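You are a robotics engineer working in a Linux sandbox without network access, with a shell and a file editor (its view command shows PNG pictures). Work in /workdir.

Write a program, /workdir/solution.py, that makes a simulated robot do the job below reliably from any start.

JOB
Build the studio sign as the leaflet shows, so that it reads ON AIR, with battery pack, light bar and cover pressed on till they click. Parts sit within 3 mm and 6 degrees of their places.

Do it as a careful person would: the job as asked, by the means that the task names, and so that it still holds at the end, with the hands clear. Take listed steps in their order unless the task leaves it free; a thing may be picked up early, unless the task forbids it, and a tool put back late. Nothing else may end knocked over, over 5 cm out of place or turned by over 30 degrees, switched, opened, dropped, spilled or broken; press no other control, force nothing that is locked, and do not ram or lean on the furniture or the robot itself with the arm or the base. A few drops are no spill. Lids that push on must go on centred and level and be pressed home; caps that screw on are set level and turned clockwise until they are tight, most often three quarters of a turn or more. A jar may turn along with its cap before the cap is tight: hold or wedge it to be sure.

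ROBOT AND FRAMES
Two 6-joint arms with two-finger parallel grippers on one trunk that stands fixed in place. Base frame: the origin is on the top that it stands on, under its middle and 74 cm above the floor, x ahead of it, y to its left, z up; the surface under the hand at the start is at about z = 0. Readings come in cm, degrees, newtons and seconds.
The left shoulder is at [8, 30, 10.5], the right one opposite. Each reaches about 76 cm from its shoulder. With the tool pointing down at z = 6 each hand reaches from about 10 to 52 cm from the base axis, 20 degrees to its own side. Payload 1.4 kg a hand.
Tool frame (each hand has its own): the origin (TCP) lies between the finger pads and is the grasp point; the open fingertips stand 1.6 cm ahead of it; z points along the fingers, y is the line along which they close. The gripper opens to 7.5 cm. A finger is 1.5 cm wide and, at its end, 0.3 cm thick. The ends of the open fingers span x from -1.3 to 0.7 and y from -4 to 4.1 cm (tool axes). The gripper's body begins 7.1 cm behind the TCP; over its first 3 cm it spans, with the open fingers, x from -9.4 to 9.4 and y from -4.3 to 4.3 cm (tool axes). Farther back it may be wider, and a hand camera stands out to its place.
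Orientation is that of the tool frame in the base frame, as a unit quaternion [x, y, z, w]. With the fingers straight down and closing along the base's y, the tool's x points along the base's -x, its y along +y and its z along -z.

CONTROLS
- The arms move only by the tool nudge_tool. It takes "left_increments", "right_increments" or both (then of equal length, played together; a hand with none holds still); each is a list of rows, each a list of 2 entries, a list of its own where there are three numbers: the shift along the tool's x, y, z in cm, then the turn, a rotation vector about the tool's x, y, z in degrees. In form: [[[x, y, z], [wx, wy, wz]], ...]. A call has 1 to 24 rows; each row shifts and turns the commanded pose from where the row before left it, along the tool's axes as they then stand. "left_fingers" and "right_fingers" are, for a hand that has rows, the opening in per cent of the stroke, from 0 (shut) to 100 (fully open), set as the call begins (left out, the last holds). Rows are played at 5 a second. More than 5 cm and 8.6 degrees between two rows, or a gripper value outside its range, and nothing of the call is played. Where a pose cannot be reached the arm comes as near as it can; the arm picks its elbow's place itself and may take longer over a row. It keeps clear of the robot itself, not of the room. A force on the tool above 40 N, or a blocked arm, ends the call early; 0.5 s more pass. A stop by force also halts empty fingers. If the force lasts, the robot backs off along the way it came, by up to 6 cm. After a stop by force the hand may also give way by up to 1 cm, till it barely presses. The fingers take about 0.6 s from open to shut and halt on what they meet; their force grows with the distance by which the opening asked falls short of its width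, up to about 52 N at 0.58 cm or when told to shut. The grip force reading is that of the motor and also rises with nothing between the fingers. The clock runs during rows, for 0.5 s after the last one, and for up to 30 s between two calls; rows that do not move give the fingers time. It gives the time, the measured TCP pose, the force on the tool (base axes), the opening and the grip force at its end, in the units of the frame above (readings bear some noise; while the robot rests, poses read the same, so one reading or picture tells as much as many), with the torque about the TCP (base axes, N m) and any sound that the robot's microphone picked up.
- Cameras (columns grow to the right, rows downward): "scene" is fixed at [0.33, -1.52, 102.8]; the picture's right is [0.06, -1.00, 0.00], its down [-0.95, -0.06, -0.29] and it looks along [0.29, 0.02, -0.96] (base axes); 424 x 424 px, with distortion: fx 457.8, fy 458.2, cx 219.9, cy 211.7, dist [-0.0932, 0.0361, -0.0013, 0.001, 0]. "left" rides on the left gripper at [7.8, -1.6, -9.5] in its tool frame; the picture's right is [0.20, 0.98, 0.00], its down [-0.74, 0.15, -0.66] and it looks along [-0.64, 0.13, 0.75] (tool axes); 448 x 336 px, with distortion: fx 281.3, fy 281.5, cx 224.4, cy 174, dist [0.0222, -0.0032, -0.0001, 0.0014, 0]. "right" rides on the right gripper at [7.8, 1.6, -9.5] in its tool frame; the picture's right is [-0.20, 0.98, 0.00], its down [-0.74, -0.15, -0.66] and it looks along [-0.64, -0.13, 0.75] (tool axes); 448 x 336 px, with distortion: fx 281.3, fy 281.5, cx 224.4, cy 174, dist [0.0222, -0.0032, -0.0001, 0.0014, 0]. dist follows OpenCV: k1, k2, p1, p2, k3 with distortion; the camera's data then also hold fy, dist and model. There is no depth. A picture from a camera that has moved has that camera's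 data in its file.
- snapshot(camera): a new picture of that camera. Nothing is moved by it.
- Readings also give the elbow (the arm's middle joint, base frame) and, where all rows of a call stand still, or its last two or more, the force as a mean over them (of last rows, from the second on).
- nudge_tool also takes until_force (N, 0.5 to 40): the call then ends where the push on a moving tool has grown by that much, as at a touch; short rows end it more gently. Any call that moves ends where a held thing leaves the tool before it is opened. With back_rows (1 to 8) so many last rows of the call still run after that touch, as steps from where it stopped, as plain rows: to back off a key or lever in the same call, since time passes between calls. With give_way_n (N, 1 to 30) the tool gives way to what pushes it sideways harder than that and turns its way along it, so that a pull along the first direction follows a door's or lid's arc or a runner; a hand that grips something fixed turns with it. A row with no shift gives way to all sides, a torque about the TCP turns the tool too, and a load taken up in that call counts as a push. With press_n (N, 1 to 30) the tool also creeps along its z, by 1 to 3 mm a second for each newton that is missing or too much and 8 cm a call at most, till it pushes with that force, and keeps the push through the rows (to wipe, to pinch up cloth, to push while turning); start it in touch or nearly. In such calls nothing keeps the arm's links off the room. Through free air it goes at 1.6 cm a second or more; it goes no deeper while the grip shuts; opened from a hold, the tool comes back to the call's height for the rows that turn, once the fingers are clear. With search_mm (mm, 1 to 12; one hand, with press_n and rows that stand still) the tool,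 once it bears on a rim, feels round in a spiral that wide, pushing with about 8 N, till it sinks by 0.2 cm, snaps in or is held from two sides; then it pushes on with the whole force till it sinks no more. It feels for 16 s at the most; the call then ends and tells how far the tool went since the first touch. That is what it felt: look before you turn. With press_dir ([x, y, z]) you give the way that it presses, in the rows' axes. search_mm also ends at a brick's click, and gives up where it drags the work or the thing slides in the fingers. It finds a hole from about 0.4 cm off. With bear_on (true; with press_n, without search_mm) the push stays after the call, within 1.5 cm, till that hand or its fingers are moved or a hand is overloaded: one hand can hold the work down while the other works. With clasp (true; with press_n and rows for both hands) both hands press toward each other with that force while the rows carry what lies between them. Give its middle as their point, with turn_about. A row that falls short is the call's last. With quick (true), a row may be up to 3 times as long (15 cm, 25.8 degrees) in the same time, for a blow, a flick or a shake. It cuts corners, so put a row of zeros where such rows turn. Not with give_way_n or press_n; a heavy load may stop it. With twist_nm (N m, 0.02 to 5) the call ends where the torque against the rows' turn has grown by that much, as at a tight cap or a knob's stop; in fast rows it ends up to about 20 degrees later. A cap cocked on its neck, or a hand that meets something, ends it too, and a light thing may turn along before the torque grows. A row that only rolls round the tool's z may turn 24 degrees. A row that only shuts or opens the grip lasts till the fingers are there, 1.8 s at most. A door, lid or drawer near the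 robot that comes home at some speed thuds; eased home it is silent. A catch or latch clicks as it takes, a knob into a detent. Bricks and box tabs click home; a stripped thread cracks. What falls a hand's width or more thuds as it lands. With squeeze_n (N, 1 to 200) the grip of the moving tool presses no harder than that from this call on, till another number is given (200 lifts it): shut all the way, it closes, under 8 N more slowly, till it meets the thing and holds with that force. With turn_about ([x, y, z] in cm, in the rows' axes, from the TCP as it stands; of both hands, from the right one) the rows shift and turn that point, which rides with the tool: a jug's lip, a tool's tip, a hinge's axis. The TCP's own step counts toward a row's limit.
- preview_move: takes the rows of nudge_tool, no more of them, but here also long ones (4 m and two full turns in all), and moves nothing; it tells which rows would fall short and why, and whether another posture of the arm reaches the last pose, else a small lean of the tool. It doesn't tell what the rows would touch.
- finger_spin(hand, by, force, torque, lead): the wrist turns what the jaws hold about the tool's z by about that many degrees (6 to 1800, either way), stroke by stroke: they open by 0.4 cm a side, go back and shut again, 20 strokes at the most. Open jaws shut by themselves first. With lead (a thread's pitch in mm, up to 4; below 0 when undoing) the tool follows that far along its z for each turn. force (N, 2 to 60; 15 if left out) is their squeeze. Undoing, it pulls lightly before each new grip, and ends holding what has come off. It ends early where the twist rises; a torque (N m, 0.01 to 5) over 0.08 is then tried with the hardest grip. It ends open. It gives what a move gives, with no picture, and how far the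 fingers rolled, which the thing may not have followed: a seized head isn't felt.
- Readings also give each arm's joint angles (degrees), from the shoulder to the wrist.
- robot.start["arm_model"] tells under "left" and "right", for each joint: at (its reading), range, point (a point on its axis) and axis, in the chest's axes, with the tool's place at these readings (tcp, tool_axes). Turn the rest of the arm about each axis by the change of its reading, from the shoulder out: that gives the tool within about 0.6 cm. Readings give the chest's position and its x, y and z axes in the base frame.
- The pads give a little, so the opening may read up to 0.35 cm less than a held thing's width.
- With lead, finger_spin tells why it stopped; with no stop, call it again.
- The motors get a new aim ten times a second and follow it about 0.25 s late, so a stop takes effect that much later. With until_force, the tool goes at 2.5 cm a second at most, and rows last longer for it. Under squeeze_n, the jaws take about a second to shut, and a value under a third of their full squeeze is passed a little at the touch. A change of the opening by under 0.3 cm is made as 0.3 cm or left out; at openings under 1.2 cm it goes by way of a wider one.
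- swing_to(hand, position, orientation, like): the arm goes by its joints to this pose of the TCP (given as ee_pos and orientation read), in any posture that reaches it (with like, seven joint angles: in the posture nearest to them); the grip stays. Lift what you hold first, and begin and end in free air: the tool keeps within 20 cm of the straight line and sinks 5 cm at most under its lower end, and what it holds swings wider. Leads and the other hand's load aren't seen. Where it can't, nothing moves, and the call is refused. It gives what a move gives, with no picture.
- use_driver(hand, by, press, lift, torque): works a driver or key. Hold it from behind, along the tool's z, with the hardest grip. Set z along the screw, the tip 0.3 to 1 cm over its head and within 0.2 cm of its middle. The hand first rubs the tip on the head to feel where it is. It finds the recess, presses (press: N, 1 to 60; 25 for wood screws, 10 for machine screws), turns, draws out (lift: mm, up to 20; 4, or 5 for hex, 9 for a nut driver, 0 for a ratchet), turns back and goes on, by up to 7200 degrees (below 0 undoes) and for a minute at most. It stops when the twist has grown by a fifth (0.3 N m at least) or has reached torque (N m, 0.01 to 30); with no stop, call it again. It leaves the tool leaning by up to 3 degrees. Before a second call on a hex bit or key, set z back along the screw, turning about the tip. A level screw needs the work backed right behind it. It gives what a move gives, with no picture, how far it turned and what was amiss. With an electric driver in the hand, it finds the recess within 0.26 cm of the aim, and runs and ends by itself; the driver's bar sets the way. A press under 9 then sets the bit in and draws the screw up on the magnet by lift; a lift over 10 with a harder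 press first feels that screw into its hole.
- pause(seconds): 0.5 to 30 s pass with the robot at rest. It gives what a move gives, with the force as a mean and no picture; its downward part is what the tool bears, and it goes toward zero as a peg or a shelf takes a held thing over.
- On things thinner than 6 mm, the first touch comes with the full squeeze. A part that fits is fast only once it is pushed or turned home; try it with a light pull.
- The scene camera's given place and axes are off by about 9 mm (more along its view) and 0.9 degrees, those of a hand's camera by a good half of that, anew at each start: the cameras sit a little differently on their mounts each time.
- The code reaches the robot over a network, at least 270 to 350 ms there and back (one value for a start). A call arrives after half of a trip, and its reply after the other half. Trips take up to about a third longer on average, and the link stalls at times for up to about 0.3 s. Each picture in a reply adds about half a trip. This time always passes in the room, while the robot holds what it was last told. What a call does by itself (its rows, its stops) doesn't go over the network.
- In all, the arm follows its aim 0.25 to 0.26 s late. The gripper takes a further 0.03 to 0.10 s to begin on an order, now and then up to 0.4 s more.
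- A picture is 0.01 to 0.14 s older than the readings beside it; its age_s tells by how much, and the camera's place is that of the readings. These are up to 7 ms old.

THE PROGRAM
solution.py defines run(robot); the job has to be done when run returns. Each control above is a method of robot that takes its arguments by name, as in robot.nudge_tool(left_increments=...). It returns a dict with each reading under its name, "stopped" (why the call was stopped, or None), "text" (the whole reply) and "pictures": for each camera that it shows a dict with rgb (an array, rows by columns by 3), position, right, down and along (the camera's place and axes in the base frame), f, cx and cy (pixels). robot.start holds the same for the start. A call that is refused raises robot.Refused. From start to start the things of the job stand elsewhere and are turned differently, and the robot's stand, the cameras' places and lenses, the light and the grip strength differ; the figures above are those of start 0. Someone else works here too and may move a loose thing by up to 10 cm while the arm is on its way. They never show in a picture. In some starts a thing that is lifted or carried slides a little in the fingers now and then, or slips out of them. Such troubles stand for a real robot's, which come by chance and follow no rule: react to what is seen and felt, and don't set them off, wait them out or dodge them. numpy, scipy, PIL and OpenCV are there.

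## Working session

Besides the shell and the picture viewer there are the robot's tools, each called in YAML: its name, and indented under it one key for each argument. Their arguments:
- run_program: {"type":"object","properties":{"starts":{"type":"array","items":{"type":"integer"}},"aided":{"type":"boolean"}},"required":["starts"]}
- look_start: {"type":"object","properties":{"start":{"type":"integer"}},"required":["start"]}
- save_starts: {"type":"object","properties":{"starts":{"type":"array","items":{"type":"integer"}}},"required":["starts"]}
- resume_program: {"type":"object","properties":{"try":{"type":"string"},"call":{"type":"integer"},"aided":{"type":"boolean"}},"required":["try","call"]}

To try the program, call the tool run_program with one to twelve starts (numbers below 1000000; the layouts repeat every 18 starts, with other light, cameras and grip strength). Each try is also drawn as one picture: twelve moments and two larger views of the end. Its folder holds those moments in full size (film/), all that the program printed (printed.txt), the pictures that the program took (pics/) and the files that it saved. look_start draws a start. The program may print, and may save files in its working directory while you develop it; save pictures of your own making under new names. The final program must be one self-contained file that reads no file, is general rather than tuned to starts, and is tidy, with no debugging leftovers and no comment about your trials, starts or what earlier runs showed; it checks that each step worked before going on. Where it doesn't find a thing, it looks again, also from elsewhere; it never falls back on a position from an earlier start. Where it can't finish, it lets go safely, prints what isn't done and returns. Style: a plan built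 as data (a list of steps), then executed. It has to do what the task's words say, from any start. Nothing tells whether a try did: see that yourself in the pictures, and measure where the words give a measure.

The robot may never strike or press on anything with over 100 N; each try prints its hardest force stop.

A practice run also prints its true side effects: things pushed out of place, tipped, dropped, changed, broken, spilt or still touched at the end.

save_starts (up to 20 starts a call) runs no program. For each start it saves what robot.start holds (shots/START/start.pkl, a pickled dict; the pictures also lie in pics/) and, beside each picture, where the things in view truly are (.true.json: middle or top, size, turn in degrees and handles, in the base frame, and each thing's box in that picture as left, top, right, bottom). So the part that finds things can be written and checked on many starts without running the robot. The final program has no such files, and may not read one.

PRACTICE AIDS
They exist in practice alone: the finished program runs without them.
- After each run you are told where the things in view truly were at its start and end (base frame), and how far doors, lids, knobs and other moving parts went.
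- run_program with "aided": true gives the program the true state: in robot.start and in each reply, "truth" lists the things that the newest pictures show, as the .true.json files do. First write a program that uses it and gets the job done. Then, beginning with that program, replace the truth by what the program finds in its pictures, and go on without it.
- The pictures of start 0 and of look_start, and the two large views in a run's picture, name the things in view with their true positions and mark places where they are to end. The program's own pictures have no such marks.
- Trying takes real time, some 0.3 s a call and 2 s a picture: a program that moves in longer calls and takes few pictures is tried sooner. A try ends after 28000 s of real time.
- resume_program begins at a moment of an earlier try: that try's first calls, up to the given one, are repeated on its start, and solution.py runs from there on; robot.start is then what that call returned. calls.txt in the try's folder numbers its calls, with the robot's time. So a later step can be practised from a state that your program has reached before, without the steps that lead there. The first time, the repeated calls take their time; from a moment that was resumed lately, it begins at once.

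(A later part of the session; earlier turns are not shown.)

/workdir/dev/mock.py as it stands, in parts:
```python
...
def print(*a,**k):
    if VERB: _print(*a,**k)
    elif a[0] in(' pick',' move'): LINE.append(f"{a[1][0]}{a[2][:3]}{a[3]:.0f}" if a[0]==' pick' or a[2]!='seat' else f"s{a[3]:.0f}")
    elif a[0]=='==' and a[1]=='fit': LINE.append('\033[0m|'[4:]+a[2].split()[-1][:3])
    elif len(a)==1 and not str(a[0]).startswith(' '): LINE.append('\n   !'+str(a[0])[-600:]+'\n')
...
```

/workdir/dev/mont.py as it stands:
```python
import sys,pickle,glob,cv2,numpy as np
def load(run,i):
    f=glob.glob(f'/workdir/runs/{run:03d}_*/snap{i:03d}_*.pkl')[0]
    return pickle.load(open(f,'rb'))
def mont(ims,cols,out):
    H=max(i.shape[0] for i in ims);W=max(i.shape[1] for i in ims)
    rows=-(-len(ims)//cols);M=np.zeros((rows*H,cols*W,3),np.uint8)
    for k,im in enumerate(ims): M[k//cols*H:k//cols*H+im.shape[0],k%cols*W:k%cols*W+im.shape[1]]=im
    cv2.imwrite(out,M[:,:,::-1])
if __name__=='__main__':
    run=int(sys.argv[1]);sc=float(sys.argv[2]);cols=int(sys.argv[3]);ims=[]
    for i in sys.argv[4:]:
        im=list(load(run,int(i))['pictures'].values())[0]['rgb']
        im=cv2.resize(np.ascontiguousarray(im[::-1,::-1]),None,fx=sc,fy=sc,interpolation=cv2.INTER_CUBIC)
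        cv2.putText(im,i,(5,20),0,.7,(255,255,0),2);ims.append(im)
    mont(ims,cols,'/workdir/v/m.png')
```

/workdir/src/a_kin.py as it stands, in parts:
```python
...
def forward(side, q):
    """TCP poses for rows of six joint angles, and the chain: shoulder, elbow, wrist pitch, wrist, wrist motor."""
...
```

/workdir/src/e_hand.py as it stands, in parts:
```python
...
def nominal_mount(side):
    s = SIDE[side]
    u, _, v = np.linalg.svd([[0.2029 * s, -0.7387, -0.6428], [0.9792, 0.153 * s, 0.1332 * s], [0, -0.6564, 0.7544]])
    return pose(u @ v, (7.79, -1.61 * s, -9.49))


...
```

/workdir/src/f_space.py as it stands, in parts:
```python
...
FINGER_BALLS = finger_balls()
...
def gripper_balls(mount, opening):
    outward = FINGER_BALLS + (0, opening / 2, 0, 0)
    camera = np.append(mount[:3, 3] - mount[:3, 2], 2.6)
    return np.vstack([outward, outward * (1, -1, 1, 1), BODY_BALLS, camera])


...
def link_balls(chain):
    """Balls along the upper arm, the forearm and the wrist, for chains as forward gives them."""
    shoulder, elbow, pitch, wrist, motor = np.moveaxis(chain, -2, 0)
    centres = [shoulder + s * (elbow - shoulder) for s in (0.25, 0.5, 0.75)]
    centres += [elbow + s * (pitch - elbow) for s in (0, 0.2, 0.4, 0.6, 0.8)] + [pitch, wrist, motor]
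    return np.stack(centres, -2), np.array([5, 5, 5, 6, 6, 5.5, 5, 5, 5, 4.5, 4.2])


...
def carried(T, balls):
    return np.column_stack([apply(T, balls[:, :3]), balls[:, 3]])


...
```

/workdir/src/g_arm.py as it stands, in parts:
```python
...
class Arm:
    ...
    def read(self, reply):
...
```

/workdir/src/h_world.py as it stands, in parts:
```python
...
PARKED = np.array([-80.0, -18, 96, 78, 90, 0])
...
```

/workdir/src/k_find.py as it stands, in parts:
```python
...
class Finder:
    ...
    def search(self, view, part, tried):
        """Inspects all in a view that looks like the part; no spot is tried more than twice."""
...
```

```bash
cd /workdir; export OMP_NUM_THREADS=1 OPENBLAS_NUM_THREADS=1; cat > /tmp/sc.py <<'E'
exec(open('/workdir/dev/common.py').read())
import re,ast
data=[]
for d in sorted(glob.glob('/workdir/runs/0[23][0-9]_*')):
    if not os.path.exists(d+'/moves.txt') or not os.path.exists(d+'/log.txt'): continue
    stops={int(l.split('!')[1].split()[0]):l for l in open(d+'/log.txt') if 'would meet' in l and '  ! ' in l}
    q={'left':PARKED,'right':PARKED};seen=set()
    for l in open(d+'/moves.txt'):
        try: m=ast.literal_eval(l)
        except Exception: continue
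        q[m[1]]=np.array(m[6]);seen.add(m[1])
        if len(seen)==2: data.append((d[14:],m[0],m[1],q['left'],q['right'],m[0] in stops,np.array(m[5]),stops.get(m[0],'')))
pickle.dump(data,open('/tmp/sc.pkl','wb'))
def balls(side,q):
    T,ch=forward(side,q);h=carried(T,gripper_balls(nominal_mount(side),3));c,r=link_balls(ch)
    n=['finger']*(2*len(FINGER_BALLS))+['bar']*12+['motor']*3+['bracket']*3+['camera']+['upper']*3+['fore']*5+['pitch','wrist','wmotor']
    return np.vstack([h,np.column_stack([c,r])]),n
print(len(data))
ok=[]
for d in data:
    a,n=balls('left',d[3]);b,_=balls('right',d[4]);D=cdist(a[:,:3],b[:,:3])-a[:,3:]-b[:,3];i,j=np.unravel_index(D.argmin(),D.shape)
    if d[5]: print('STOP',d[0],d[1],d[2],'%.1f'%D.min(),n[i],n[j],d[3].round(),d[4].round(),d[7].split('would meet')[1][:16])
    elif D.min()<6: ok.append((round(D.min(),1),n[i],n[j],d[0]))
import collections
g=collections.defaultdict(list)
for o in ok: g[tuple(sorted(o[1:3]))].append(o[0])
for k,v in g.items(): print(k,len(v),sorted(v)[:5])
E
python3 /tmp/sc.py
```

```text
5395
STOP 030_start16 189 right -0.6 fore camera [-80. -18.  96.  79.  90.   0.] [ 70.  34.  68.  35.  65. 111.]  the other arm; 
STOP 030_start16 246 right -0.5 fore camera [-80. -18.  96.  79.  89.  -0.] [ 70.  34.  68.  34.  65. 111.]  the other arm; 
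STOP 030_start16 303 right -0.6 fore camera [-80. -17.  96.  79.  90.   0.] [ 70.  34.  68.  34.  65. 111.]  the other arm; 
STOP 030_start16 360 right -0.6 fore camera [-81. -18.  96.  78.  89.  -1.] [ 70.  34.  68.  34.  65. 111.]  the other arm; 
STOP 030_start16 417 right -0.6 fore camera [-80. -18.  96.  79.  89.  -0.] [ 70.  34.  68.  35.  65. 111.]  the other arm; 
STOP 030_start16 474 right -0.5 fore camera [-80. -18.  96.  78.  89.   0.] [ 70.  34.  68.  34.  65. 111.]  the other arm; 
STOP 030_start16 531 right -0.5 fore camera [-80. -18.  96.  79.  89.  -0.] [ 70.  34.  68.  34.  65. 111.]  the other arm; 
STOP 031_start110 129 left 2.4 bar wmotor [  20.   12.   82.   71.   57. -102.] [ 54.  23.  88.  63.  84. -40.]  the other arm; 
STOP 031_start116 408 right 2.9 finger wmotor [ 47.  34.  35.  74.  60. -98.] [ 23.  -9.  96.  83.  68. -70.]  the other arm; 
STOP 031_start116 412 right 3.0 finger wmotor [ 47.  34.  35.  74.  60. -98.] [ 23. -10.  98.  82.  68. -70.]  the other arm; 
STOP 031_start116 413 right 3.0 finger wmotor [ 47.  34.  35.  74.  60. -98.] [ 23. -10.  98.  82.  68. -70.]  the other arm; 
STOP 031_start116 424 right 3.0 bar wmotor [ 47.  33.  39.  72.  60. -98.] [ 24.  -9.  95.  84.  68. -69.]  the other arm; 
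STOP 031_start116 425 right 3.0 bar wmotor [ 47.  33.  39.  72.  60. -98.] [ 24.  -9.  95.  84.  68. -69.]  the other arm; 
STOP 031_start116 438 right 3.0 finger wmotor [ 47.  34.  36.  72.  60. -99.] [ 23.  -8.  96.  83.  68. -70.]  the other arm; 
STOP 031_start116 439 right 3.0 finger wmotor [ 47.  34.  36.  72.  60. -99.] [ 23.  -8.  96.  83.  68. -70.]  the other arm; 
STOP 031_start116 452 right 2.9 finger wmotor [ 47.  33.  38.  74.  60. -99.] [ 24.  -8.  96.  83.  68. -69.]  the other arm; 
STOP 031_start116 453 right 2.9 finger wmotor [ 47.  33.  38.  74.  60. -99.] [ 24.  -8.  96.  83.  68. -69.]  the other arm; 
STOP 031_start116 461 right 3.0 finger wmotor [ 47.  34.  35.  73.  60. -99.] [ 22.  -8.  94.  85.  66. -71.]  the other arm; 
STOP 031_start116 465 right 2.7 finger wmotor [ 47.  34.  35.  73.  60. -99.] [ 22.  -8.  96.  83.  67. -70.]  the other arm; 
STOP 031_start116 466 right 2.7 finger wmotor [ 47.  34.  35.  73.  60. -99.] [ 22.  -8.  96.  83.  67. -70.]  the other arm; 
STOP 031_start116 477 right 3.0 finger wmotor [ 47.  33.  38.  72.  60. -98.] [ 23.  -8.  95.  84.  68. -70.]  the other arm; 
STOP 031_start116 478 right 3.0 finger wmotor [ 47.  33.  38.  72.  60. -98.] [ 23.  -8.  95.  84.  68. -70.]  the other arm; 
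STOP 031_start116 486 right 3.2 finger wmotor [ 47.  34.  37.  72.  60. -98.] [ 23.  -8.  95.  85.  67. -70.]  the other arm; 
STOP 031_start116 487 right 2.8 finger wmotor [ 47.  34.  37.  72.  60. -98.] [ 23.  -8.  97.  83.  67. -70.]  the other arm; 
STOP 031_start116 498 right 3.1 bar wmotor [ 47.  34.  37.  73.  60. -98.] [ 23.  -8.  95.  84.  67. -70.]  the other arm; 
STOP 031_start116 499 right 3.0 bar wmotor [ 47.  34.  37.  73.  60. -98.] [ 23.  -8.  95.  84.  67. -70.]  the other arm; 
STOP 031_start122 282 left 3.1 bar wmotor [ 42.  26.  67.  69.  55. -39.] [ 46. -14. 121.  62.  79. -45.]  the other arm; 
STOP 031_start122 287 left 2.3 bar wmotor [ 45.  21.  73.  68.  60. -94.] [ 46. -14. 121.  63.  79. -44.]  the other arm; 
STOP 031_start122 296 right 1.8 bar wmotor [ 46.  23.  71.  68.  59. -95.] [ 47. -14. 122.  62.  80. -44.]  the other arm; 
STOP 031_start122 300 right 1.6 bar wmotor [ 46.  23.  71.  68.  59. -95.] [ 48. -13. 125.  59.  80. -44.]  the other arm; 
STOP 031_start122 301 right 1.6 bar wmotor [ 46.  23.  71.  68.  59. -95.] [ 48. -13. 125.  59.  80. -43.]  the other arm; 
STOP 031_start122 401 left 2.8 finger wmotor [  37.    0.   84.   66.   57. -111.] [ 51.  -4. 103.  71.  82. -40.]  the other arm; 
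STOP 031_start122 406 left 3.0 finger wmotor [  37.    1.   83.   67.   57. -111.] [ 51.  -4. 101.  72.  81. -41.]  the other arm; 
STOP 031_start122 411 left 2.9 finger wmotor [  37.    1.   83.   66.   57. -112.] [ 51.  -4. 102.  71.  81. -41.]  the other arm; 
STOP 031_start122 424 right 1.8 bar wmotor [  39.   11.   85.   73.   47. -100.] [ 50.  -6. 106.  67.  79. -41.]  the other arm; 
STOP 031_start122 431 right 1.8 bar wmotor [  39.   11.   85.   73.   47. -100.] [ 50.  -6. 105.  68.  79. -40.]  the other arm; 
STOP 031_start122 443 right 1.8 bar wmotor [  39.   11.   85.   73.   47. -100.] [ 51.  -6. 106.  67.  79. -40.]  the other arm; 
('wmotor', 'wmotor') 7 [np.float64(3.2), np.float64(4.0), np.float64(4.3), np.float64(4.8), np.float64(5.0)]
('finger', 'finger') 187 [np.float64(-0.1), np.float64(0.1), np.float64(0.1), np.float64(0.1), np.float64(0.2)]
('camera', 'finger') 51 [np.float64(2.3), np.float64(2.4), np.float64(3.0), np.float64(3.0), np.float64(3.1)]
('camera', 'upper') 11 [np.float64(-0.5), np.float64(0.8), np.float64(3.2), np.float64(3.3), np.float64(3.4)]
('fore', 'wmotor') 17 [np.float64(2.0), np.float64(3.5), np.float64(3.8), np.float64(3.9), np.float64(4.2)]
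('bar', 'finger') 274 [np.float64(0.6), np.float64(1.0), np.float64(1.2), np.float64(1.4), np.float64(1.5)]
('bar', 'bar') 27 [np.float64(4.0), np.float64(4.3), np.float64(4.6), np.float64(4.8), np.float64(4.9)]
('wmotor', 'wrist') 7 [np.float64(3.5), np.float64(4.1), np.float64(4.3), np.float64(4.5), np.float64(4.7)]
('pitch', 'wmotor') 5 [np.float64(4.2), np.float64(4.3), np.float64(5.1), np.float64(5.2), np.float64(5.3)]
('bar', 'wmotor') 65 [np.float64(1.5), np.float64(1.5), np.float64(1.5), np.float64(1.6), np.float64(1.6)]
('finger', 'wmotor') 23 [np.float64(2.0), np.float64(2.2), np.float64(2.2), np.float64(2.2), np.float64(2.3)]
('bar', 'camera') 2 [np.float64(1.0), np.float64(1.2)]
('camera', 'fore') 14 [np.float64(4.0), np.float64(4.0), np.float64(4.1), np.float64(4.1), np.float64(4.1)]
('bracket', 'finger') 40 [np.float64(3.1), np.float64(3.2), np.float64(3.3), np.float64(3.3), np.float64(3.4)]
('bar', 'bracket') 1 [np.float64(3.6)]
('bar', 'pitch') 22 [np.float64(3.0), np.float64(3.2), np.float64(3.2), np.float64(3.2), np.float64(3.4)]
('bar', 'upper') 3 [np.float64(4.5), np.float64(4.8), np.float64(5.3)]
('upper', 'wmotor') 1 [np.float64(5.5)]
('camera', 'wmotor') 1 [np.float64(3.5)]
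```

```bash
cd /workdir; awk '/== fit red panel/{f=1} f' runs/031_start115/log.txt | cut -c1-200 | head -150
```

```text
v074 == fit red panel call 324 t None cpu 67
v075  pick right seat 7.8 0.4 [ 0.5   0.   -0.87] 694.0
v076    sight 1.00 | panel up[-0.01 -0.06  1.  ] m5.4 e0.61 c0.56 s0.18 [-0.05  0.19 -0.04 -0.32  0.2  -0.54] truth[0.   0.01 0.17] y0 t3
v076   closed 0.4 0.35 [ 0.07 -0.12  0.03  0.38 -0.19  1.52]
v076  move right seat 5.5 [ 0.5   0.   -0.87] 710.1
v076   seat at call 333
v078   hold 0.83 0.76 fit 0.77 [-0.38 -0.04 -0.04 -0.16 -0.39 -0.21] truth[-0.02  0.07 -0.13] y90 t1
v080   hold 0.82 0.71 fit 0.74 [-0.16  0.02  0.06  0.03  0.27  0.15] truth[ 0.07 -0.09 -0.16] y90 t5
v080      rub 0 [-0.94  0.1  -0.41 -0.74  0.26  2.58] w 0.40 F 1.5 [0. 0. 0. 0. 0. 0.]
v080      rub 0 [-0.92  0.7  -1.27 -0.62  0.28  2.4 ] w 0.17 F 1.8 [ 0.3  -0.23  0.    0.3   0.    0.  ]
v080   entered False 735.0 truth[-0.48 -0.3   8.95] y91 t9
v082   hold 0.85 0.73 fit 0.73 [ 0.07 -0.04 -0.04  0.07 -0.53 -0.32] truth[ 0.02  0.08 -0.15] y91 t9
v084   hold 0.81 0.74 fit 0.72 [-0.09  0.03  0.09 -0.1   0.56  0.3 ] truth[-0.02 -0.14 -0.09] y89 t5
v084      rub 0 [-0.82  0.35 -0.66 -0.63  0.28  2.27] w 0.40 F 1.5 [0. 0. 0. 0. 0. 0.]
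v084      rub 1 [-0.22  0.94 -2.02 -0.17  1.02 -0.53] w 0.40 F 2.9 [0. 0. 0. 0. 0. 0.]
v084      rub 1 [-0.17  0.98 -2.1  -0.15  1.02 -1.11] w 0.61 F 2.9 [ 0.    0.    0.    0.   -0.21  0.  ]
v084   entered False 752.0 truth[-0.78 -0.4   6.85] y89 t3
v086   hold 0.82 0.75 fit 0.72 [ 0.19 -0.01 -0.08 -0.12 -0.43  0.02] truth[-0.04  0.04 -0.13] y89 t3
v088   hold 0.83 0.74 fit 0.73 [-0.   -0.03  0.    0.2   0.29 -0.34] truth[ 0.03  0.   -0.13] y90 t5
v088      rub 0 [-0.97  0.09 -0.8  -0.74  0.17  2.4 ] w 0.40 F 1.6 [0. 0. 0. 0. 0. 0.]
v088      rub 1 [-0.41  0.34 -1.64 -0.35  0.42 -0.04] w 0.40 F 2.9 [0. 0. 0. 0. 0. 0.]
v088      rub 1 [-0.36  0.36 -1.58 -0.3   0.43 -0.06] w 0.45 F 2.9 [ 0.    0.    0.    0.   -0.05  0.  ]
v088      rub 1 [-0.27  0.51 -1.55 -0.23  0.31 -0.08] w 0.71 F 2.9 [ 0.    0.    0.    0.   -0.31  0.  ]
v088      rub 1 [-0.34  0.38 -1.68 -0.28  1.12 -0.18] w 0.36 F 2.9 [ 0.    0.    0.    0.   -0.65  0.  ]
v088   entered False 773.0 truth[-0.68 -0.3   7.65] y88 t6
v088 fit red panel: the red panel did not go into its place
v088 == fit red panel call 375 t 774.9 cpu 72
v088  move right seat 5.7 [ 0.5   0.   -0.87] 774.9
v088   seat at call 375
v090   hold 0.82 0.78 fit 0.74 [-0.07  0.05 -0.11 -0.08  1.32  0.37] truth[ 0.08 -0.15 -0.16] y90 t1
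v092   hold 0.82 0.72 fit 0.75 [ 0.04 -0.01 -0.01  0.07  0.28 -0.05] truth[ 0.05 -0.11 -0.12] y90 t5
v092      rub 0 [-0.89  0.17 -0.8  -0.68  0.28  2.33] w 0.40 F 1.5 [0. 0. 0. 0. 0. 0.]
v092      rub 1 [-0.21  0.4  -1.39 -0.17  0.54  0.  ] w 0.40 F 2.9 [0. 0. 0. 0. 0. 0.]
v092      rub 1 [-0.19  0.42 -1.38 -0.15  0.52 -0.01] w 0.45 F 2.9 [ 0.    0.    0.    0.   -0.05  0.  ]
v092      rub 1 [-0.16  0.52 -1.27 -0.13  0.35 -0.02] w 0.69 F 2.9 [ 0.    0.    0.    0.   -0.29  0.  ]
v092      rub 1 [-0.09  0.51 -1.36 -0.05  1.2  -0.21] w 0.35 F 2.9 [ 0.    0.    0.    0.   -0.62  0.  ]
v092   entered False 809.4 truth[-0.78 -0.3   7.65] y88 t5
v094   hold 0.76 0.74 fit 0.71 [ 0.15  0.01 -0.15 -0.09  1.4   0.16] truth[ 0.07 -0.12 -0.09] y88 t4
v096   hold 0.81 0.74 fit 0.75 [-0.01 -0.01  0.03  0.05  0.14 -0.09] truth[-0.01 -0.05 -0.1 ] y90 t5
v096      rub 0 [-0.93  0.24 -0.58 -0.74  0.31  2.4 ] w 0.40 F 1.4 [0. 0. 0. 0. 0. 0.]
v096      rub 0 [-0.69  1.   -1.23 -0.39  0.4   2.37] w 0.03 F 1.7 [ 0.3  -0.37  0.    0.3   0.    0.  ]
v096   entered False 822.1 truth[-0.68 -0.1   8.95] y91 t9
v098   hold 0.84 0.72 fit 0.75 [ 0.1  -0.01 -0.1  -0.01 -0.44 -0.26] truth[ 0.06  0.05 -0.09] y92 t9
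v100   hold 0.80 0.73 fit 0.76 [-0.1   0.01  0.09  0.01  0.41  0.19] truth[ 0.04 -0.12 -0.11] y90 t5
v100      rub 0 [-0.55  0.06 -0.55 -0.37  0.2   2.33] w 0.40 F 1.4 [0. 0. 0. 0. 0. 0.]
v100      rub 0 [-0.63  0.75 -1.28 -0.34  0.22  2.27] w 0.15 F 1.7 [ 0.2  -0.25  0.    0.2   0.    0.  ]
v100   entered False 834.5 truth[-0.48  0.    8.85] y91 t9
v100 fit red panel: the red panel did not go into its place
v100 == fit red panel call 415 t 835.9 cpu 77
v100  move right hand over 19.1 [ 0.5   0.   -0.87] 835.9
v102   hold 0.00 0.00 fit 0.69 [-0.19 -0.01  0.3   0.28 -0.78  0.  ] truth[ 0.52 -0.53 -0.22] y126 t34
v103   hand-over 0.75 fit 0.90 [ 0.18 -0.19  0.04 -0.34 -0.34 -0.56] truth[ 0.23 -0.34 -0.36] y126 t34
v104   hand-over 0.77 fit 0.90 [ 0.01 -0.03 -0.04 -0.04  0.01 -0.01] truth[ 0.22 -0.31 -0.32] y126 t34
v104   closed 0.4 0.35 [-0.06 -0.07  0.14  0.16 -0.39  1.57]
v104  move left seat 10.6 [-0.87  0.   -0.5 ] 867.1
v104   seat at call 432
v106   hold 0.79 0.78 fit 0.75 [-0.19  0.03  0.19 -0.13  0.05  0.29] truth[ 0.08  0.18 -0.19] y90 t1
v108   hold 0.81 0.79 fit 0.75 [ 0.06 -0.01 -0.25 -0.02 -0.16 -0.01] truth[ 0.   -0.05 -0.09] y90 t5
v108      rub 0 [-0.07  0.12 -0.6   0.03  0.11  1.46] w 0.40 F 1.6 [0. 0. 0. 0. 0. 0.]
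v108      rub 0 [-0.01  0.25 -1.39  0.17 -0.69  1.3 ] w 0.40 F 2.0 [-0.04  0.    0.   -0.04  0.    0.  ]
v108      rub 1 [ 0.11  0.15 -1.44  0.13  0.22 -0.35] w 0.40 F 0.5 [0. 0. 0. 0. 0. 0.]
v108      rub 1 [ 0.14  0.07 -1.44  0.16  0.48 -0.79] w 0.41 F 0.6 [0.   0.   0.   0.   0.01 0.  ]
v108   entered True 907.5 truth[0.02 0.2  7.35] y90 t2
v108    lower 5.5 5.91
v108    lower 3 3.13
v108    lower 1.5 1.67
v108    lower -0.3 0.19
v108    seat push 5 0.07
v109   confirm right 0.79 | panel up[-0. -0.  1.] m23.0 e0.55 c0.96 s0.70 [  0.01  -0.01  -0.1   -0.21   0.1  179.98] apart 0.12 truth[0.02 0.   0.05] y90 t0
v109 == fit cover call 460 t None cpu 81
v110  pick right seat 3.7 5.4 [ 0.26  0.   -0.97] 928.4
v111    sight 1.00 | cover up[-0.  0.  1.] m31.8 e0.98 c0.99 s0.37 [ 0.28 -0.06 -0.15  0.02  0.33 -0.34] truth[-0.24  0.06  0.12] y0 t0
v112    sight 1.00 | cover up[-0.  0.  1.] m32.7 e0.98 c1.00 s0.38 [ 0.1  -0.   -0.01 -0.08  0.14 -0.05] truth[-0.33  0.06  0.14] y0 t0
v112   closed 5.4 5.38 [ 0.16 -0.01  0.08  0.09  0.59 -2.19]
v112  move right seat 2.7 [ 0.26  0.   -0.97] 945.9
v112   seat at call 470
v114   hold 0.98 0.75 fit 0.78 [-0.01 -0.02 -0.13 -0.42 -0.26  1.91] truth[ 0.09  0.07 -0.12] y88 t1
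v116   hold 0.87 0.77 fit 0.79 [ 0.01 -0.   -0.   -0.25  0.    0.1 ] truth[ 0.03  0.07 -0.1 ] y90 t2
v116      rub 0 [-0.28 -0.14 -0.29 -0.21 -0.19  1.59] w 0.40 F 2.3 [0. 0. 0. 0. 0. 0.]
v116      rub 0 [-0.21  0.04 -0.72 -0.11 -0.32  1.51] w 0.55 F 2.3 [0.11 0.11 0.   0.   0.   0.  ]
v116      rub 1 [-0.21 -0.14 -0.33 -0.2  -0.07  0.49] w 0.40 F 1.3 [0. 0. 0. 0. 0. 0.]
v116      rub 1 [-0.18 -0.11 -0.62 -0.18  0.31 -0.3 ] w 0.39 F 1.5 [ 0.    0.   -0.01  0.   -0.01 -0.21]
v116      rub 1 [-0.1  -0.06 -0.56 -0.1   0.16 -0.39] w 0.60 F 1.9 [ 0.    0.   -0.01  0.   -0.22 -0.21]
v116      rub 1 [-0.15 -0.15 -0.5  -0.15  0.35 -0.44] w 0.62 F 2.0 [ 0.    0.   -0.01  0.   -0.2  -0.21]
v116   entered True 989.8 truth[0.02 0.1  0.23] y90 t1
v116    press 15 False [-8.3   0.07 10.95] [5.4, 2.3, 15.9]
v116     ! 494  ['heard: snap']
v116    press 21 True [-8.39 -0.01 10.76] [2.8, 2.1, 21.5]
v116 == park left arm call 497 t 998.9 cpu 85
v116 == park right arm call 499 t 1007.7 cpu 85
v116 The sign is built.
v116 end call 501 t 1014.7 cpu 85
```

```bash
cd /workdir; cat > /tmp/g.py <<'E'
import glob,re,sys
for f in sorted(glob.glob('/workdir/runs/*/log.txt')):
    if f.split('/')[3]<sys.argv[1]: continue
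    cur=None;out=[];last=None
    for l in open(f):
        m=re.search(r'== fit (.*) call',l)
        if m and m.group(1)!=cur: cur=m.group(1);out.append(' '+cur.split()[-1][:3]+':')
        if ' entered ' in l: out.append('+' if 'True' in l else '-')
        if 'in insert' in l: out.append('x')
        if re.search(r'\bdip ',l): out.append('.')
        if ' move ' in l and 'hand over' in l: out.append('H')
        if ' move ' in l and 'set down' in l: out.append('D')
        if 'slipped' in l and 'in insert' not in l: out.append('S')
        if ' poke ' in l: out.append('P')
        if re.search(r'v\d+ fit .*: ',l): out.append('!')
        if 'The sign is built' in l: out.append(' BUILT')
        if ' end call' in l: out.append(' t'+l.split(' t ')[1].split()[0])
    print(f.split('/')[3],''.join(out))
E
cp /tmp/g.py dev/st.py; python3 dev/st.py 028; for s in 029_start3 029_start4 029_start5 029_start13 029_start17 031_start108 031_start114 031_start116 031_start118 031_start119 031_start122 031_start123; do echo == $s; awk '/== fit red panel/{f=1} /== fit cover/{f=0} f' runs/$s/log.txt | grep -E " move | rub |entered" | cut -c5-110 | head -22; done
```

```text
028_start11 ....
028_start15 ...
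028_start2 .....
028_start7 ..
029_start13  pac:.+ bar:H+ O:..+ N:D.+ R:D..+ I:.........-.+ A:..+ pan:+ cov:+ BUILT t931.2
029_start16  pac:...+ bar:H+++!+++!+++!+++!+++!+++!+++!+++! t1082.0
029_start17  pac:........+ bar:H+ O:.+ N:D..+ R:..+ I:.+ A:...+ pan:+!+ cov:--+ BUILT t1141.5
029_start3  pac:....+ bar:H-++ O:.+ N:....+ R:S!H..+ I:H..+ A:.+ pan:+ cov:+ BUILT t1006.0
029_start4  pac:....+ bar:H+++!D+ O:H!H.........-.........+!!!!!!! t1365.2
029_start5  pac:!...+ bar:D+++!D+ O:.+ N:.+ R:D.+ I:.+ A:.+ pan:+ cov:+ BUILT t1147.9
030_start16  bar:+!!!!!!!P O:D.+ N:D.+ R:D.+ I:........-.+ A:.+ pan:+ cov:+ BUILT t1950.3
031_start108  pac:.+ bar:HS!H+ O:.+ N:..+ R:D.+ I:H.+ A:H..+ pan:+ cov:+ BUILT t931.8
031_start109  pac:.+ bar:+ O:.+ N:H.+ R:!!!!!!!!!!!! t449.4
031_start110  pac:.+ bar:!H-!+ O:D.+ N:.+ R:D...+ I:!!!!!!!!!!!! t604.4
031_start114  pac:..+ bar:H--+P O:.+ N:......+ R:D.+ I:.+ A:D...+ pan:H+ cov:+ BUILT t1068.4
031_start115  pac:...+ bar:H+ O:...+ N:..+ R:D.+ I:..+ A:DH..+ pan:---!---!H+ cov:+ BUILT t1014.7
031_start116  pac:...+ bar:H--+P O:.+ N:.+ R:D.+ I:D..+ A:D.+ pan:xx!x!x!x!xx!x!x!x!---!+--!---!-+ cov:+ BUILT t1468.8
031_start117  pac:...+ bar:!H---!D+ O:.+ N:.+ R:H....+ I:.+ A:!!!!!!!!!!!! t775.8
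031_start118  pac:.+ bar:H+P O:.+ N:..+ R:D.+ I:.+ A:H.+ pan:+ cov:+ BUILT t899.9
031_start119  pac:.+ bar:H---!D+ O:D.+ N:.+ R:.+ I:D.+ A:.......+ pan:-+ cov:+ BUILT t1057.8
031_start120  t29.4
031_start122  pac:..+ bar:H+ O:H.+ N:H.+ R:D..+ I:H!!xx!.+ A:.+ pan:+ cov:!!!xxx!+ BUILT t1051.8
031_start123  pac:.+ bar:H+ O:.+ N:H...+ R:D.+ I:.+ A:H..+ pan:+ cov:+ BUILT t881.1
== 029_start3
  move right seat 4.8 [ 0.26  0.   -0.97] 842.2
      rub 0 [-0.47 -0.17 -0.01 -0.32 -0.2   2.64] w 0.40 F 3.0 [0. 0. 0. 0. 0. 0.]
      rub 0 [-0.5  -0.11 -0.02 -0.32 -0.58  2.79] w 0.58 F 3.6 [0.16 0.18 0.   0.16 0.   0.  ]
      rub 0 [-0.54 -0.25 -0.04 -0.34  0.24  2.92] w 0.61 F 3.9 [0.3  0.15 0.   0.3  0.   0.  ]
      rub 0 [-0.46 -0.05 -0.06 -0.24 -0.95  2.95] w 0.81 F 3.9 [0.3  0.35 0.   0.3  0.   0.  ]
      rub 0 [-0.58 -0.22 -0.06 -0.36  0.39  3.02] w 0.90 F 3.9 [0.3  0.26 0.   0.3  0.   0.  ]
      rub 0 [-0.35  0.31 -0.79 -0.14 -1.03  1.98] w 0.97 F 3.9 [0.3  0.34 0.   0.3  0.   0.  ]
      rub 1 [ 0.06  0.16 -1.04  0.1   0.13  0.29] w 0.40 F 1.3 [0. 0. 0. 0. 0. 0.]
      rub 1 [ 0.01  0.22 -0.95  0.05  0.67  0.31] w 0.34 F 1.5 [ 0.    0.    0.    0.   -0.06 -0.06]
      rub 1 [ 0.06  0.25 -0.93  0.09  0.4   0.24] w 0.54 F 1.9 [ 0.    0.    0.    0.   -0.25 -0.14]
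      rub 1 [ 0.05  0.2  -0.88  0.09  0.63  0.25] w 0.55 F 2.2 [ 0.    0.    0.    0.   -0.24 -0.17]
      rub 1 [ 0.14  0.14 -1.19  0.16 -0.47 -0.22] w 0.36 F 2.7 [ 0.    0.   -0.01  0.   -0.06 -0.21]
      rub 1 [ 0.25 -0.05 -1.68  0.25 -0.07 -1.46] w 0.78 F 3.1 [ 0.    0.   -0.01  0.    0.36 -0.21]
   entered True 893.9 truth[ 0.12 -0.1   6.85] y90 t1
== 029_start4
== 029_start5
  move right seat 2.9 [ 0.5   0.   -0.87] 993.0
      rub 0 [-0.12 -0.13 -0.52  0.   -0.24  1.79] w 0.40 F 3.0 [0. 0. 0. 0. 0. 0.]
      rub 0 [-0.33 -0.06 -1.12 -0.13 -0.55  1.84] w 0.55 F 3.6 [-0.02  0.15  0.   -0.02  0.    0.  ]
      rub 1 [ 0.06  0.15 -1.26  0.09  0.1  -0.07] w 0.40 F 0.9 [0. 0. 0. 0. 0. 0.]
      rub 1 [ 0.1   0.08 -1.26  0.13  0.33 -0.22] w 0.33 F 1.1 [ 0.    0.    0.    0.   -0.07  0.  ]
      rub 1 [ 0.07  0.11 -1.25  0.08 -0.12 -0.38] w 0.45 F 1.4 [ 0.    0.    0.    0.   -0.18  0.  ]
      rub 1 [ 0.13  0.08 -1.34  0.14  0.3  -0.72] w 0.45 F 1.6 [ 0.    0.    0.    0.   -0.19  0.  ]
   entered True 1035.6 truth[ 0.12 -0.2   7.45] y90 t2
== 029_start13
  move right seat 2.7 [ 0.5   0.   -0.87] 779.8
      rub 0 [-0.11 -0.1  -0.67  0.01 -0.19  1.68] w 0.40 F 3.0 [0. 0. 0. 0. 0. 0.]
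      rub 1 [ 0.25  0.03 -1.29  0.27  0.12 -0.31] w 0.40 F 0.9 [0. 0. 0. 0. 0. 0.]
      rub 1 [ 0.26 -0.04 -1.47  0.27  0.27 -0.78] w 0.34 F 1.1 [ 0.    0.    0.    0.   -0.06  0.  ]
   entered True 814.7 truth[ 0.02 -0.3   7.25] y90 t2
== 029_start17
  move right seat 2.2 [ 0.5   0.   -0.87] 752.3
      rub 0 [-0.17 -0.11  0.05 -0.01  0.05  2.72] w 0.40 F 3.0 [0. 0. 0. 0. 0. 0.]
      rub 0 [-0.25 -0.01 -0.02 -0.09 -0.39  2.66] w 0.53 F 3.6 [0.01 0.13 0.   0.01 0.   0.  ]
      rub 0 [-0.38 -0.24 -0.09 -0.18  0.43  2.89] w 0.56 F 4.1 [0.06 0.1  0.   0.06 0.   0.  ]
      rub 0 [-0.35  0.2  -0.47 -0.16 -0.57  2.39] w 0.64 F 4.1 [0.18 0.17 0.   0.18 0.   0.  ]
      rub 0 [-0.47 -0.11 -1.05 -0.23  0.39  2.25] w 0.78 F 4.1 [0.28 0.03 0.   0.28 0.   0.  ]
      rub 1 [-0.32 -0.08 -1.24 -0.25 -0.26  0.48] w 0.40 F 0.9 [0. 0. 0. 0. 0. 0.]
      rub 1 [-0.22 -0.12 -1.26 -0.19  0.17 -0.04] w 0.38 F 1.1 [ 0.    0.    0.    0.   -0.02 -0.2 ]
      rub 1 [-0.25 -0.01 -1.27 -0.23 -0.13 -0.12] w 0.52 F 1.4 [ 0.    0.    0.    0.   -0.16 -0.2 ]
      rub 1 [-0.2  -0.11 -1.39 -0.18  0.12 -0.42] w 0.58 F 1.6 [ 0.   0.   0.   0.  -0.1 -0.2]
      rub 1 [-0.19  0.01 -1.41 -0.18 -0.42 -0.78] w 0.63 F 2.0 [ 0.    0.    0.    0.   -0.15 -0.2 ]
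   entered True 803.1 truth[ 0.02 -0.1   7.45] y90 t1
  move right seat 2.2 [ 0.5   0.   -0.87] 877.7
      rub 0 [-0.26 -0.03 -0.53 -0.12 -0.18  2.03] w 0.40 F 3.0 [0. 0. 0. 0. 0. 0.]
      rub 0 [-0.28  0.15 -0.88 -0.06 -0.5   2.2 ] w 0.45 F 3.6 [0.06 0.05 0.   0.06 0.   0.  ]
      rub 1 [-0.15  0.03 -1.39 -0.11 -0.09 -0.09] w 0.40 F 1.0 [0. 0. 0. 0. 0. 0.]
      rub 1 [-0.06 -0.01 -1.38 -0.03  0.19 -0.23] w 0.50 F 1.2 [0.  0.  0.  0.  0.1 0. ]
      rub 1 [-0.14  0.11 -1.37 -0.11 -0.11 -0.26] w 0.52 F 1.5 [0.   0.   0.   0.   0.09 0.  ]
      rub 1 [-0.03 -0.16 -1.42 -0.01  0.19 -0.47] w 0.68 F 1.8 [0.   0.   0.   0.   0.24 0.  ]
      rub 1 [-0.05 -0.02 -1.48 -0.04 -0.22 -0.8 ] w 0.69 F 2.1 [0.   0.   0.   0.   0.23 0.  ]
   entered True 912.4 truth[ 0.02 -0.2   7.45] y90 t2
== 031_start108
  move right seat 5.7 [ 0.26  0.   -0.97] 797.5
      rub 0 [-0.3  -0.22 -0.01 -0.16 -0.15  2.51] w 0.40 F 3.0 [0. 0. 0. 0. 0. 0.]
      rub 0 [-0.33 -0.14 -0.05 -0.17 -0.56  2.67] w 0.59 F 3.6 [0.07 0.19 0.   0.07 0.   0.  ]
      rub 0 [-0.43 -0.28 -0.07 -0.25  0.19  2.73] w 0.60 F 4.0 [0.17 0.18 0.   0.17 0.   0.  ]
      rub 0 [-0.36  0.2  -0.58 -0.17 -0.64  2.22] w 0.68 F 4.0 [0.3  0.26 0.   0.3  0.   0.  ]
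      rub 0 [-0.84 -0.06 -1.23 -0.56  0.35  2.29] w 0.84 F 4.0 [0.3  0.09 0.   0.3  0.   0.  ]
      rub 1 [ 0.23 -0.04 -1.33  0.26 -0.08 -0.24] w 0.40 F 1.1 [0. 0. 0. 0. 0. 0.]
      rub 1 [ 0.28 -0.06 -1.37  0.29  0.11 -0.65] w 0.44 F 1.3 [0.   0.   0.   0.   0.04 0.  ]
   entered True 834.5 truth[ 0.02 -0.2   7.55] y90 t1
== 031_start114
  move right hand over 14.4 [-0.5   0.   -0.87] 880.2
  move left seat 6.3 [ 0.87  0.   -0.5 ] 909.4
      rub 0 [ 0.06  0.15 -0.8   0.14  0.17  1.17] w 0.40 F 1.3 [0. 0. 0. 0. 0. 0.]
      rub 1 [ 0.03  0.09 -1.05  0.07  0.04  0.25] w 0.40 F 0.4 [0. 0. 0. 0. 0. 0.]
      rub 1 [ 0.02  0.07 -1.05  0.05  0.56  0.12] w 0.32 F 0.5 [ 0.    0.    0.    0.   -0.08 -0.04]
      rub 1 [ 0.07  0.17 -1.08  0.09 -0.21 -0.06] w 0.29 F 0.5 [ 0.    0.    0.    0.   -0.05 -0.04]
      rub 1 [ 0.03  0.11 -1.07  0.05  0.25 -0.01] w 0.41 F 0.7 [ 0.    0.    0.    0.    0.07 -0.04]
      rub 1 [ 0.11  0.14 -1.38  0.13 -0.24 -0.37] w 0.42 F 0.8 [ 0.    0.    0.    0.    0.06 -0.04]
      rub 1 [ 0.06 -0.   -1.29  0.07  0.29 -0.6 ] w 0.58 F 0.9 [ 0.    0.    0.    0.    0.22 -0.04]
   entered True 958.5 truth[0.02 0.3  7.65] y90 t2
== 031_start116
  move right seat 11.3 [-0.5   0.   -0.87] 844.6
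  move right seat 9.9 [-0.5   0.   -0.87] 875.5
  move right seat 10.4 [-0.5   0.   -0.87] 903.5
  move right seat 10.5 [-0.5   0.   -0.87] 934.4
  move right seat 10.3 [-0.5   0.   -0.87] 965.4
  move right seat 9.9 [-0.5   0.   -0.87] 994.8
  move right seat 10.4 [-0.5   0.   -0.87] 1023.2
  move right seat 10.4 [-0.5   0.   -0.87] 1049.1
  move right seat 10.4 [-0.5   0.   -0.87] 1077.1
      rub 0 [-1.14  0.24 -1.1  -0.88  0.22  2.29] w 0.40 F 2.9 [0. 0. 0. 0. 0. 0.]
      rub 1 [-0.47  0.25 -1.48 -0.42  0.63 -0.  ] w 0.40 F 2.3 [0. 0. 0. 0. 0. 0.]
      rub 1 [-0.46  0.24 -1.47 -0.41  0.58  0.  ] w 0.45 F 2.3 [ 0.    0.    0.    0.   -0.05  0.  ]
      rub 1 [-0.47  0.36 -1.62 -0.41  0.28 -0.02] w 0.62 F 2.3 [ 0.    0.    0.    0.   -0.22  0.  ]
      rub 1 [-0.4   0.28 -1.59 -0.36  0.76 -0.23] w 0.53 F 2.3 [ 0.   0.   0.   0.  -0.3  0. ]
      rub 1 [-0.22  0.6  -1.43 -0.2   0.2  -0.47] w 0.71 F 2.3 [ 0.    0.    0.    0.   -0.48  0.  ]
      rub 1 [-0.13  0.43 -1.44 -0.11  1.04 -0.77] w 0.53 F 2.3 [ 0.    0.    0.    0.   -0.66  0.  ]
   entered False 1120.3 truth[-0.68 -0.3   7.65] y89 t5
      rub 0 [-0.86  0.22 -0.73 -0.64  0.18  2.39] w 0.40 F 2.7 [0. 0. 0. 0. 0. 0.]
      rub 1 [-0.44  0.33 -1.45 -0.38  0.58  0.22] w 0.40 F 2.3 [0. 0. 0. 0. 0. 0.]
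      rub 1 [-0.37  0.32 -1.43 -0.32  0.52  0.11] w 0.43 F 2.3 [ 0.    0.    0.    0.   -0.03 -0.01]
      rub 1 [-0.3   0.41 -1.45 -0.25  0.35  0.08] w 0.64 F 2.3 [ 0.    0.    0.    0.   -0.24 -0.01]
      rub 1 [-0.26  0.37 -1.43 -0.21  1.19 -0.05] w 0.33 F 2.3 [ 0.    0.    0.    0.   -0.56 -0.01]
== 031_start118
  move right seat 2.7 [ 0.5   0.   -0.87] 745.5
      rub 0 [-0.29 -0.14 -0.62 -0.16 -0.21  1.73] w 0.40 F 3.0 [0. 0. 0. 0. 0. 0.]
      rub 1 [ 0.07 -0.09 -1.38  0.1  -0.16 -0.17] w 0.40 F 1.1 [0. 0. 0. 0. 0. 0.]
      rub 1 [ 0.2  -0.14 -1.4   0.22  0.09 -0.57] w 0.41 F 1.3 [0.   0.   0.   0.   0.01 0.  ]
      rub 1 [ 0.11 -0.12 -1.49  0.12 -0.33 -0.98] w 0.47 F 1.5 [ 0.    0.    0.    0.   -0.05  0.  ]
   entered True 776.9 truth[ 0.02 -0.2   7.25] y90 t1
== 031_start119
  move right seat 9.7 [-0.5   0.   -0.87] 863.5
      rub 0 [-0.92  0.26 -0.96 -0.7   0.22  2.2 ] w 0.40 F 3.0 [0. 0. 0. 0. 0. 0.]
      rub 1 [-0.67  0.42 -1.71 -0.6   0.78  0.08] w 0.40 F 2.3 [0. 0. 0. 0. 0. 0.]
      rub 1 [-0.65  0.34 -1.69 -0.58  0.66  0.06] w 0.47 F 2.3 [ 0.    0.    0.    0.   -0.07  0.  ]
      rub 1 [-0.61  0.47 -1.71 -0.54  0.51  0.05] w 0.75 F 2.3 [ 0.    0.    0.    0.   -0.35  0.  ]
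      rub 1 [-0.55  0.45 -1.66 -0.48  1.4  -0.09] w 0.36 F 2.3 [ 0.    0.    0.    0.   -0.74  0.  ]
   entered False 899.6 truth[-0.58 -0.3   7.75] y88 t5
      rub 0 [-0.64 -0.04  0.04 -0.48  0.11  2.72] w 0.40 F 3.0 [0. 0. 0. 0. 0. 0.]
      rub 0 [-0.3   0.3  -0.41 -0.13 -0.29  2.27] w 0.38 F 3.6 [ 0.24 -0.02  0.    0.24  0.    0.  ]
      rub 0 [-1.07  0.16 -1.65 -0.7   0.74  2.38] w 0.61 F 4.3 [ 0.3  -0.25  0.    0.3   0.    0.  ]
      rub 1 [-0.03  0.26 -1.41 -0.01  0.29 -0.32] w 0.40 F 2.2 [0. 0. 0. 0. 0. 0.]
      rub 1 [-0.04  0.19 -1.43 -0.02  0.42 -0.54] w 0.40 F 2.2 [ 0.  0.  0.  0. -0.  0.]
      rub 1 [ 0.03  0.23 -1.51  0.03  0.05 -0.97] w 0.49 F 2.2 [ 0.   0.   0.   0.  -0.1  0. ]
   entered True 924.4 truth[0.12 0.2  7.25] y90 t2
== 031_start122
  move right seat 2.4 [ 0.5   0.   -0.87] 802.4
      rub 0 [-0.22 -0.11 -0.42 -0.08 -0.16  2.04] w 0.40 F 3.0 [0. 0. 0. 0. 0. 0.]
      rub 0 [-0.4  -0.09 -0.94 -0.19 -0.47  2.13] w 0.57 F 3.6 [0.03 0.17 0.   0.03 0.   0.  ]
      rub 1 [ 0.21 -0.08 -1.37  0.24 -0.04 -0.32] w 0.40 F 1.1 [0. 0. 0. 0. 0. 0.]
      rub 1 [ 0.28 -0.17 -1.49  0.29  0.17 -0.93] w 0.40 F 1.3 [ 0.  0.  0.  0. -0.  0.]
   entered True 842.3 truth[ 0.12 -0.2   7.45] y90 t3
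== 031_start123
  move right seat 2.2 [-0.5   0.   -0.87] 718.9
      rub 0 [-0.16 -0.18  0.03 -0.03 -0.13  2.44] w 0.40 F 3.0 [0. 0. 0. 0. 0. 0.]
      rub 0 [-0.19 -0.12  0.01 -0.05 -0.48  2.46] w 0.58 F 3.6 [0.   0.18 0.   0.   0.   0.  ]
      rub 0 [-0.3  -0.28 -0.01 -0.15  0.21  2.57] w 0.60 F 4.2 [0.02 0.17 0.   0.02 0.   0.  ]
      rub 0 [-0.16  0.1  -0.43 -0.   -0.83  2.05] w 0.72 F 4.2 [0.1  0.29 0.   0.1  0.   0.  ]
      rub 0 [-0.36 -0.19 -0.85 -0.16  0.22  2.11] w 0.82 F 4.2 [0.1  0.19 0.   0.1  0.   0.  ]
      rub 1 [-0.06 -0.1  -1.09 -0.03 -0.21  0.19] w 0.40 F 1.0 [0. 0. 0. 0. 0. 0.]
      rub 1 [ 0.03 -0.18 -1.07  0.06 -0.02  0.12] w 0.44 F 1.2 [0.   0.   0.   0.   0.04 0.  ]
      rub 1 [-0.05 -0.07 -1.09 -0.01 -0.65  0.13] w 0.36 F 1.4 [0.   0.   0.   0.   0.12 0.  ]
      rub 1 [ 0.06 -0.16 -1.19  0.09  0.26 -0.08] w 0.31 F 1.7 [0.   0.   0.   0.   0.08 0.  ]
      rub 1 [ 0.07 -0.01 -1.37  0.09 -0.2  -0.47] w 0.50 F 2.0 [ 0.    0.    0.    0.   -0.12  0.  ]
      rub 1 [ 0.13 -0.09 -1.5   0.14  0.28 -1.17] w 0.50 F 2.4 [ 0.    0.    0.    0.   -0.12  0.  ]
   entered True 770.5 truth[ 0.12 -0.2   7.15] y90 t1
```

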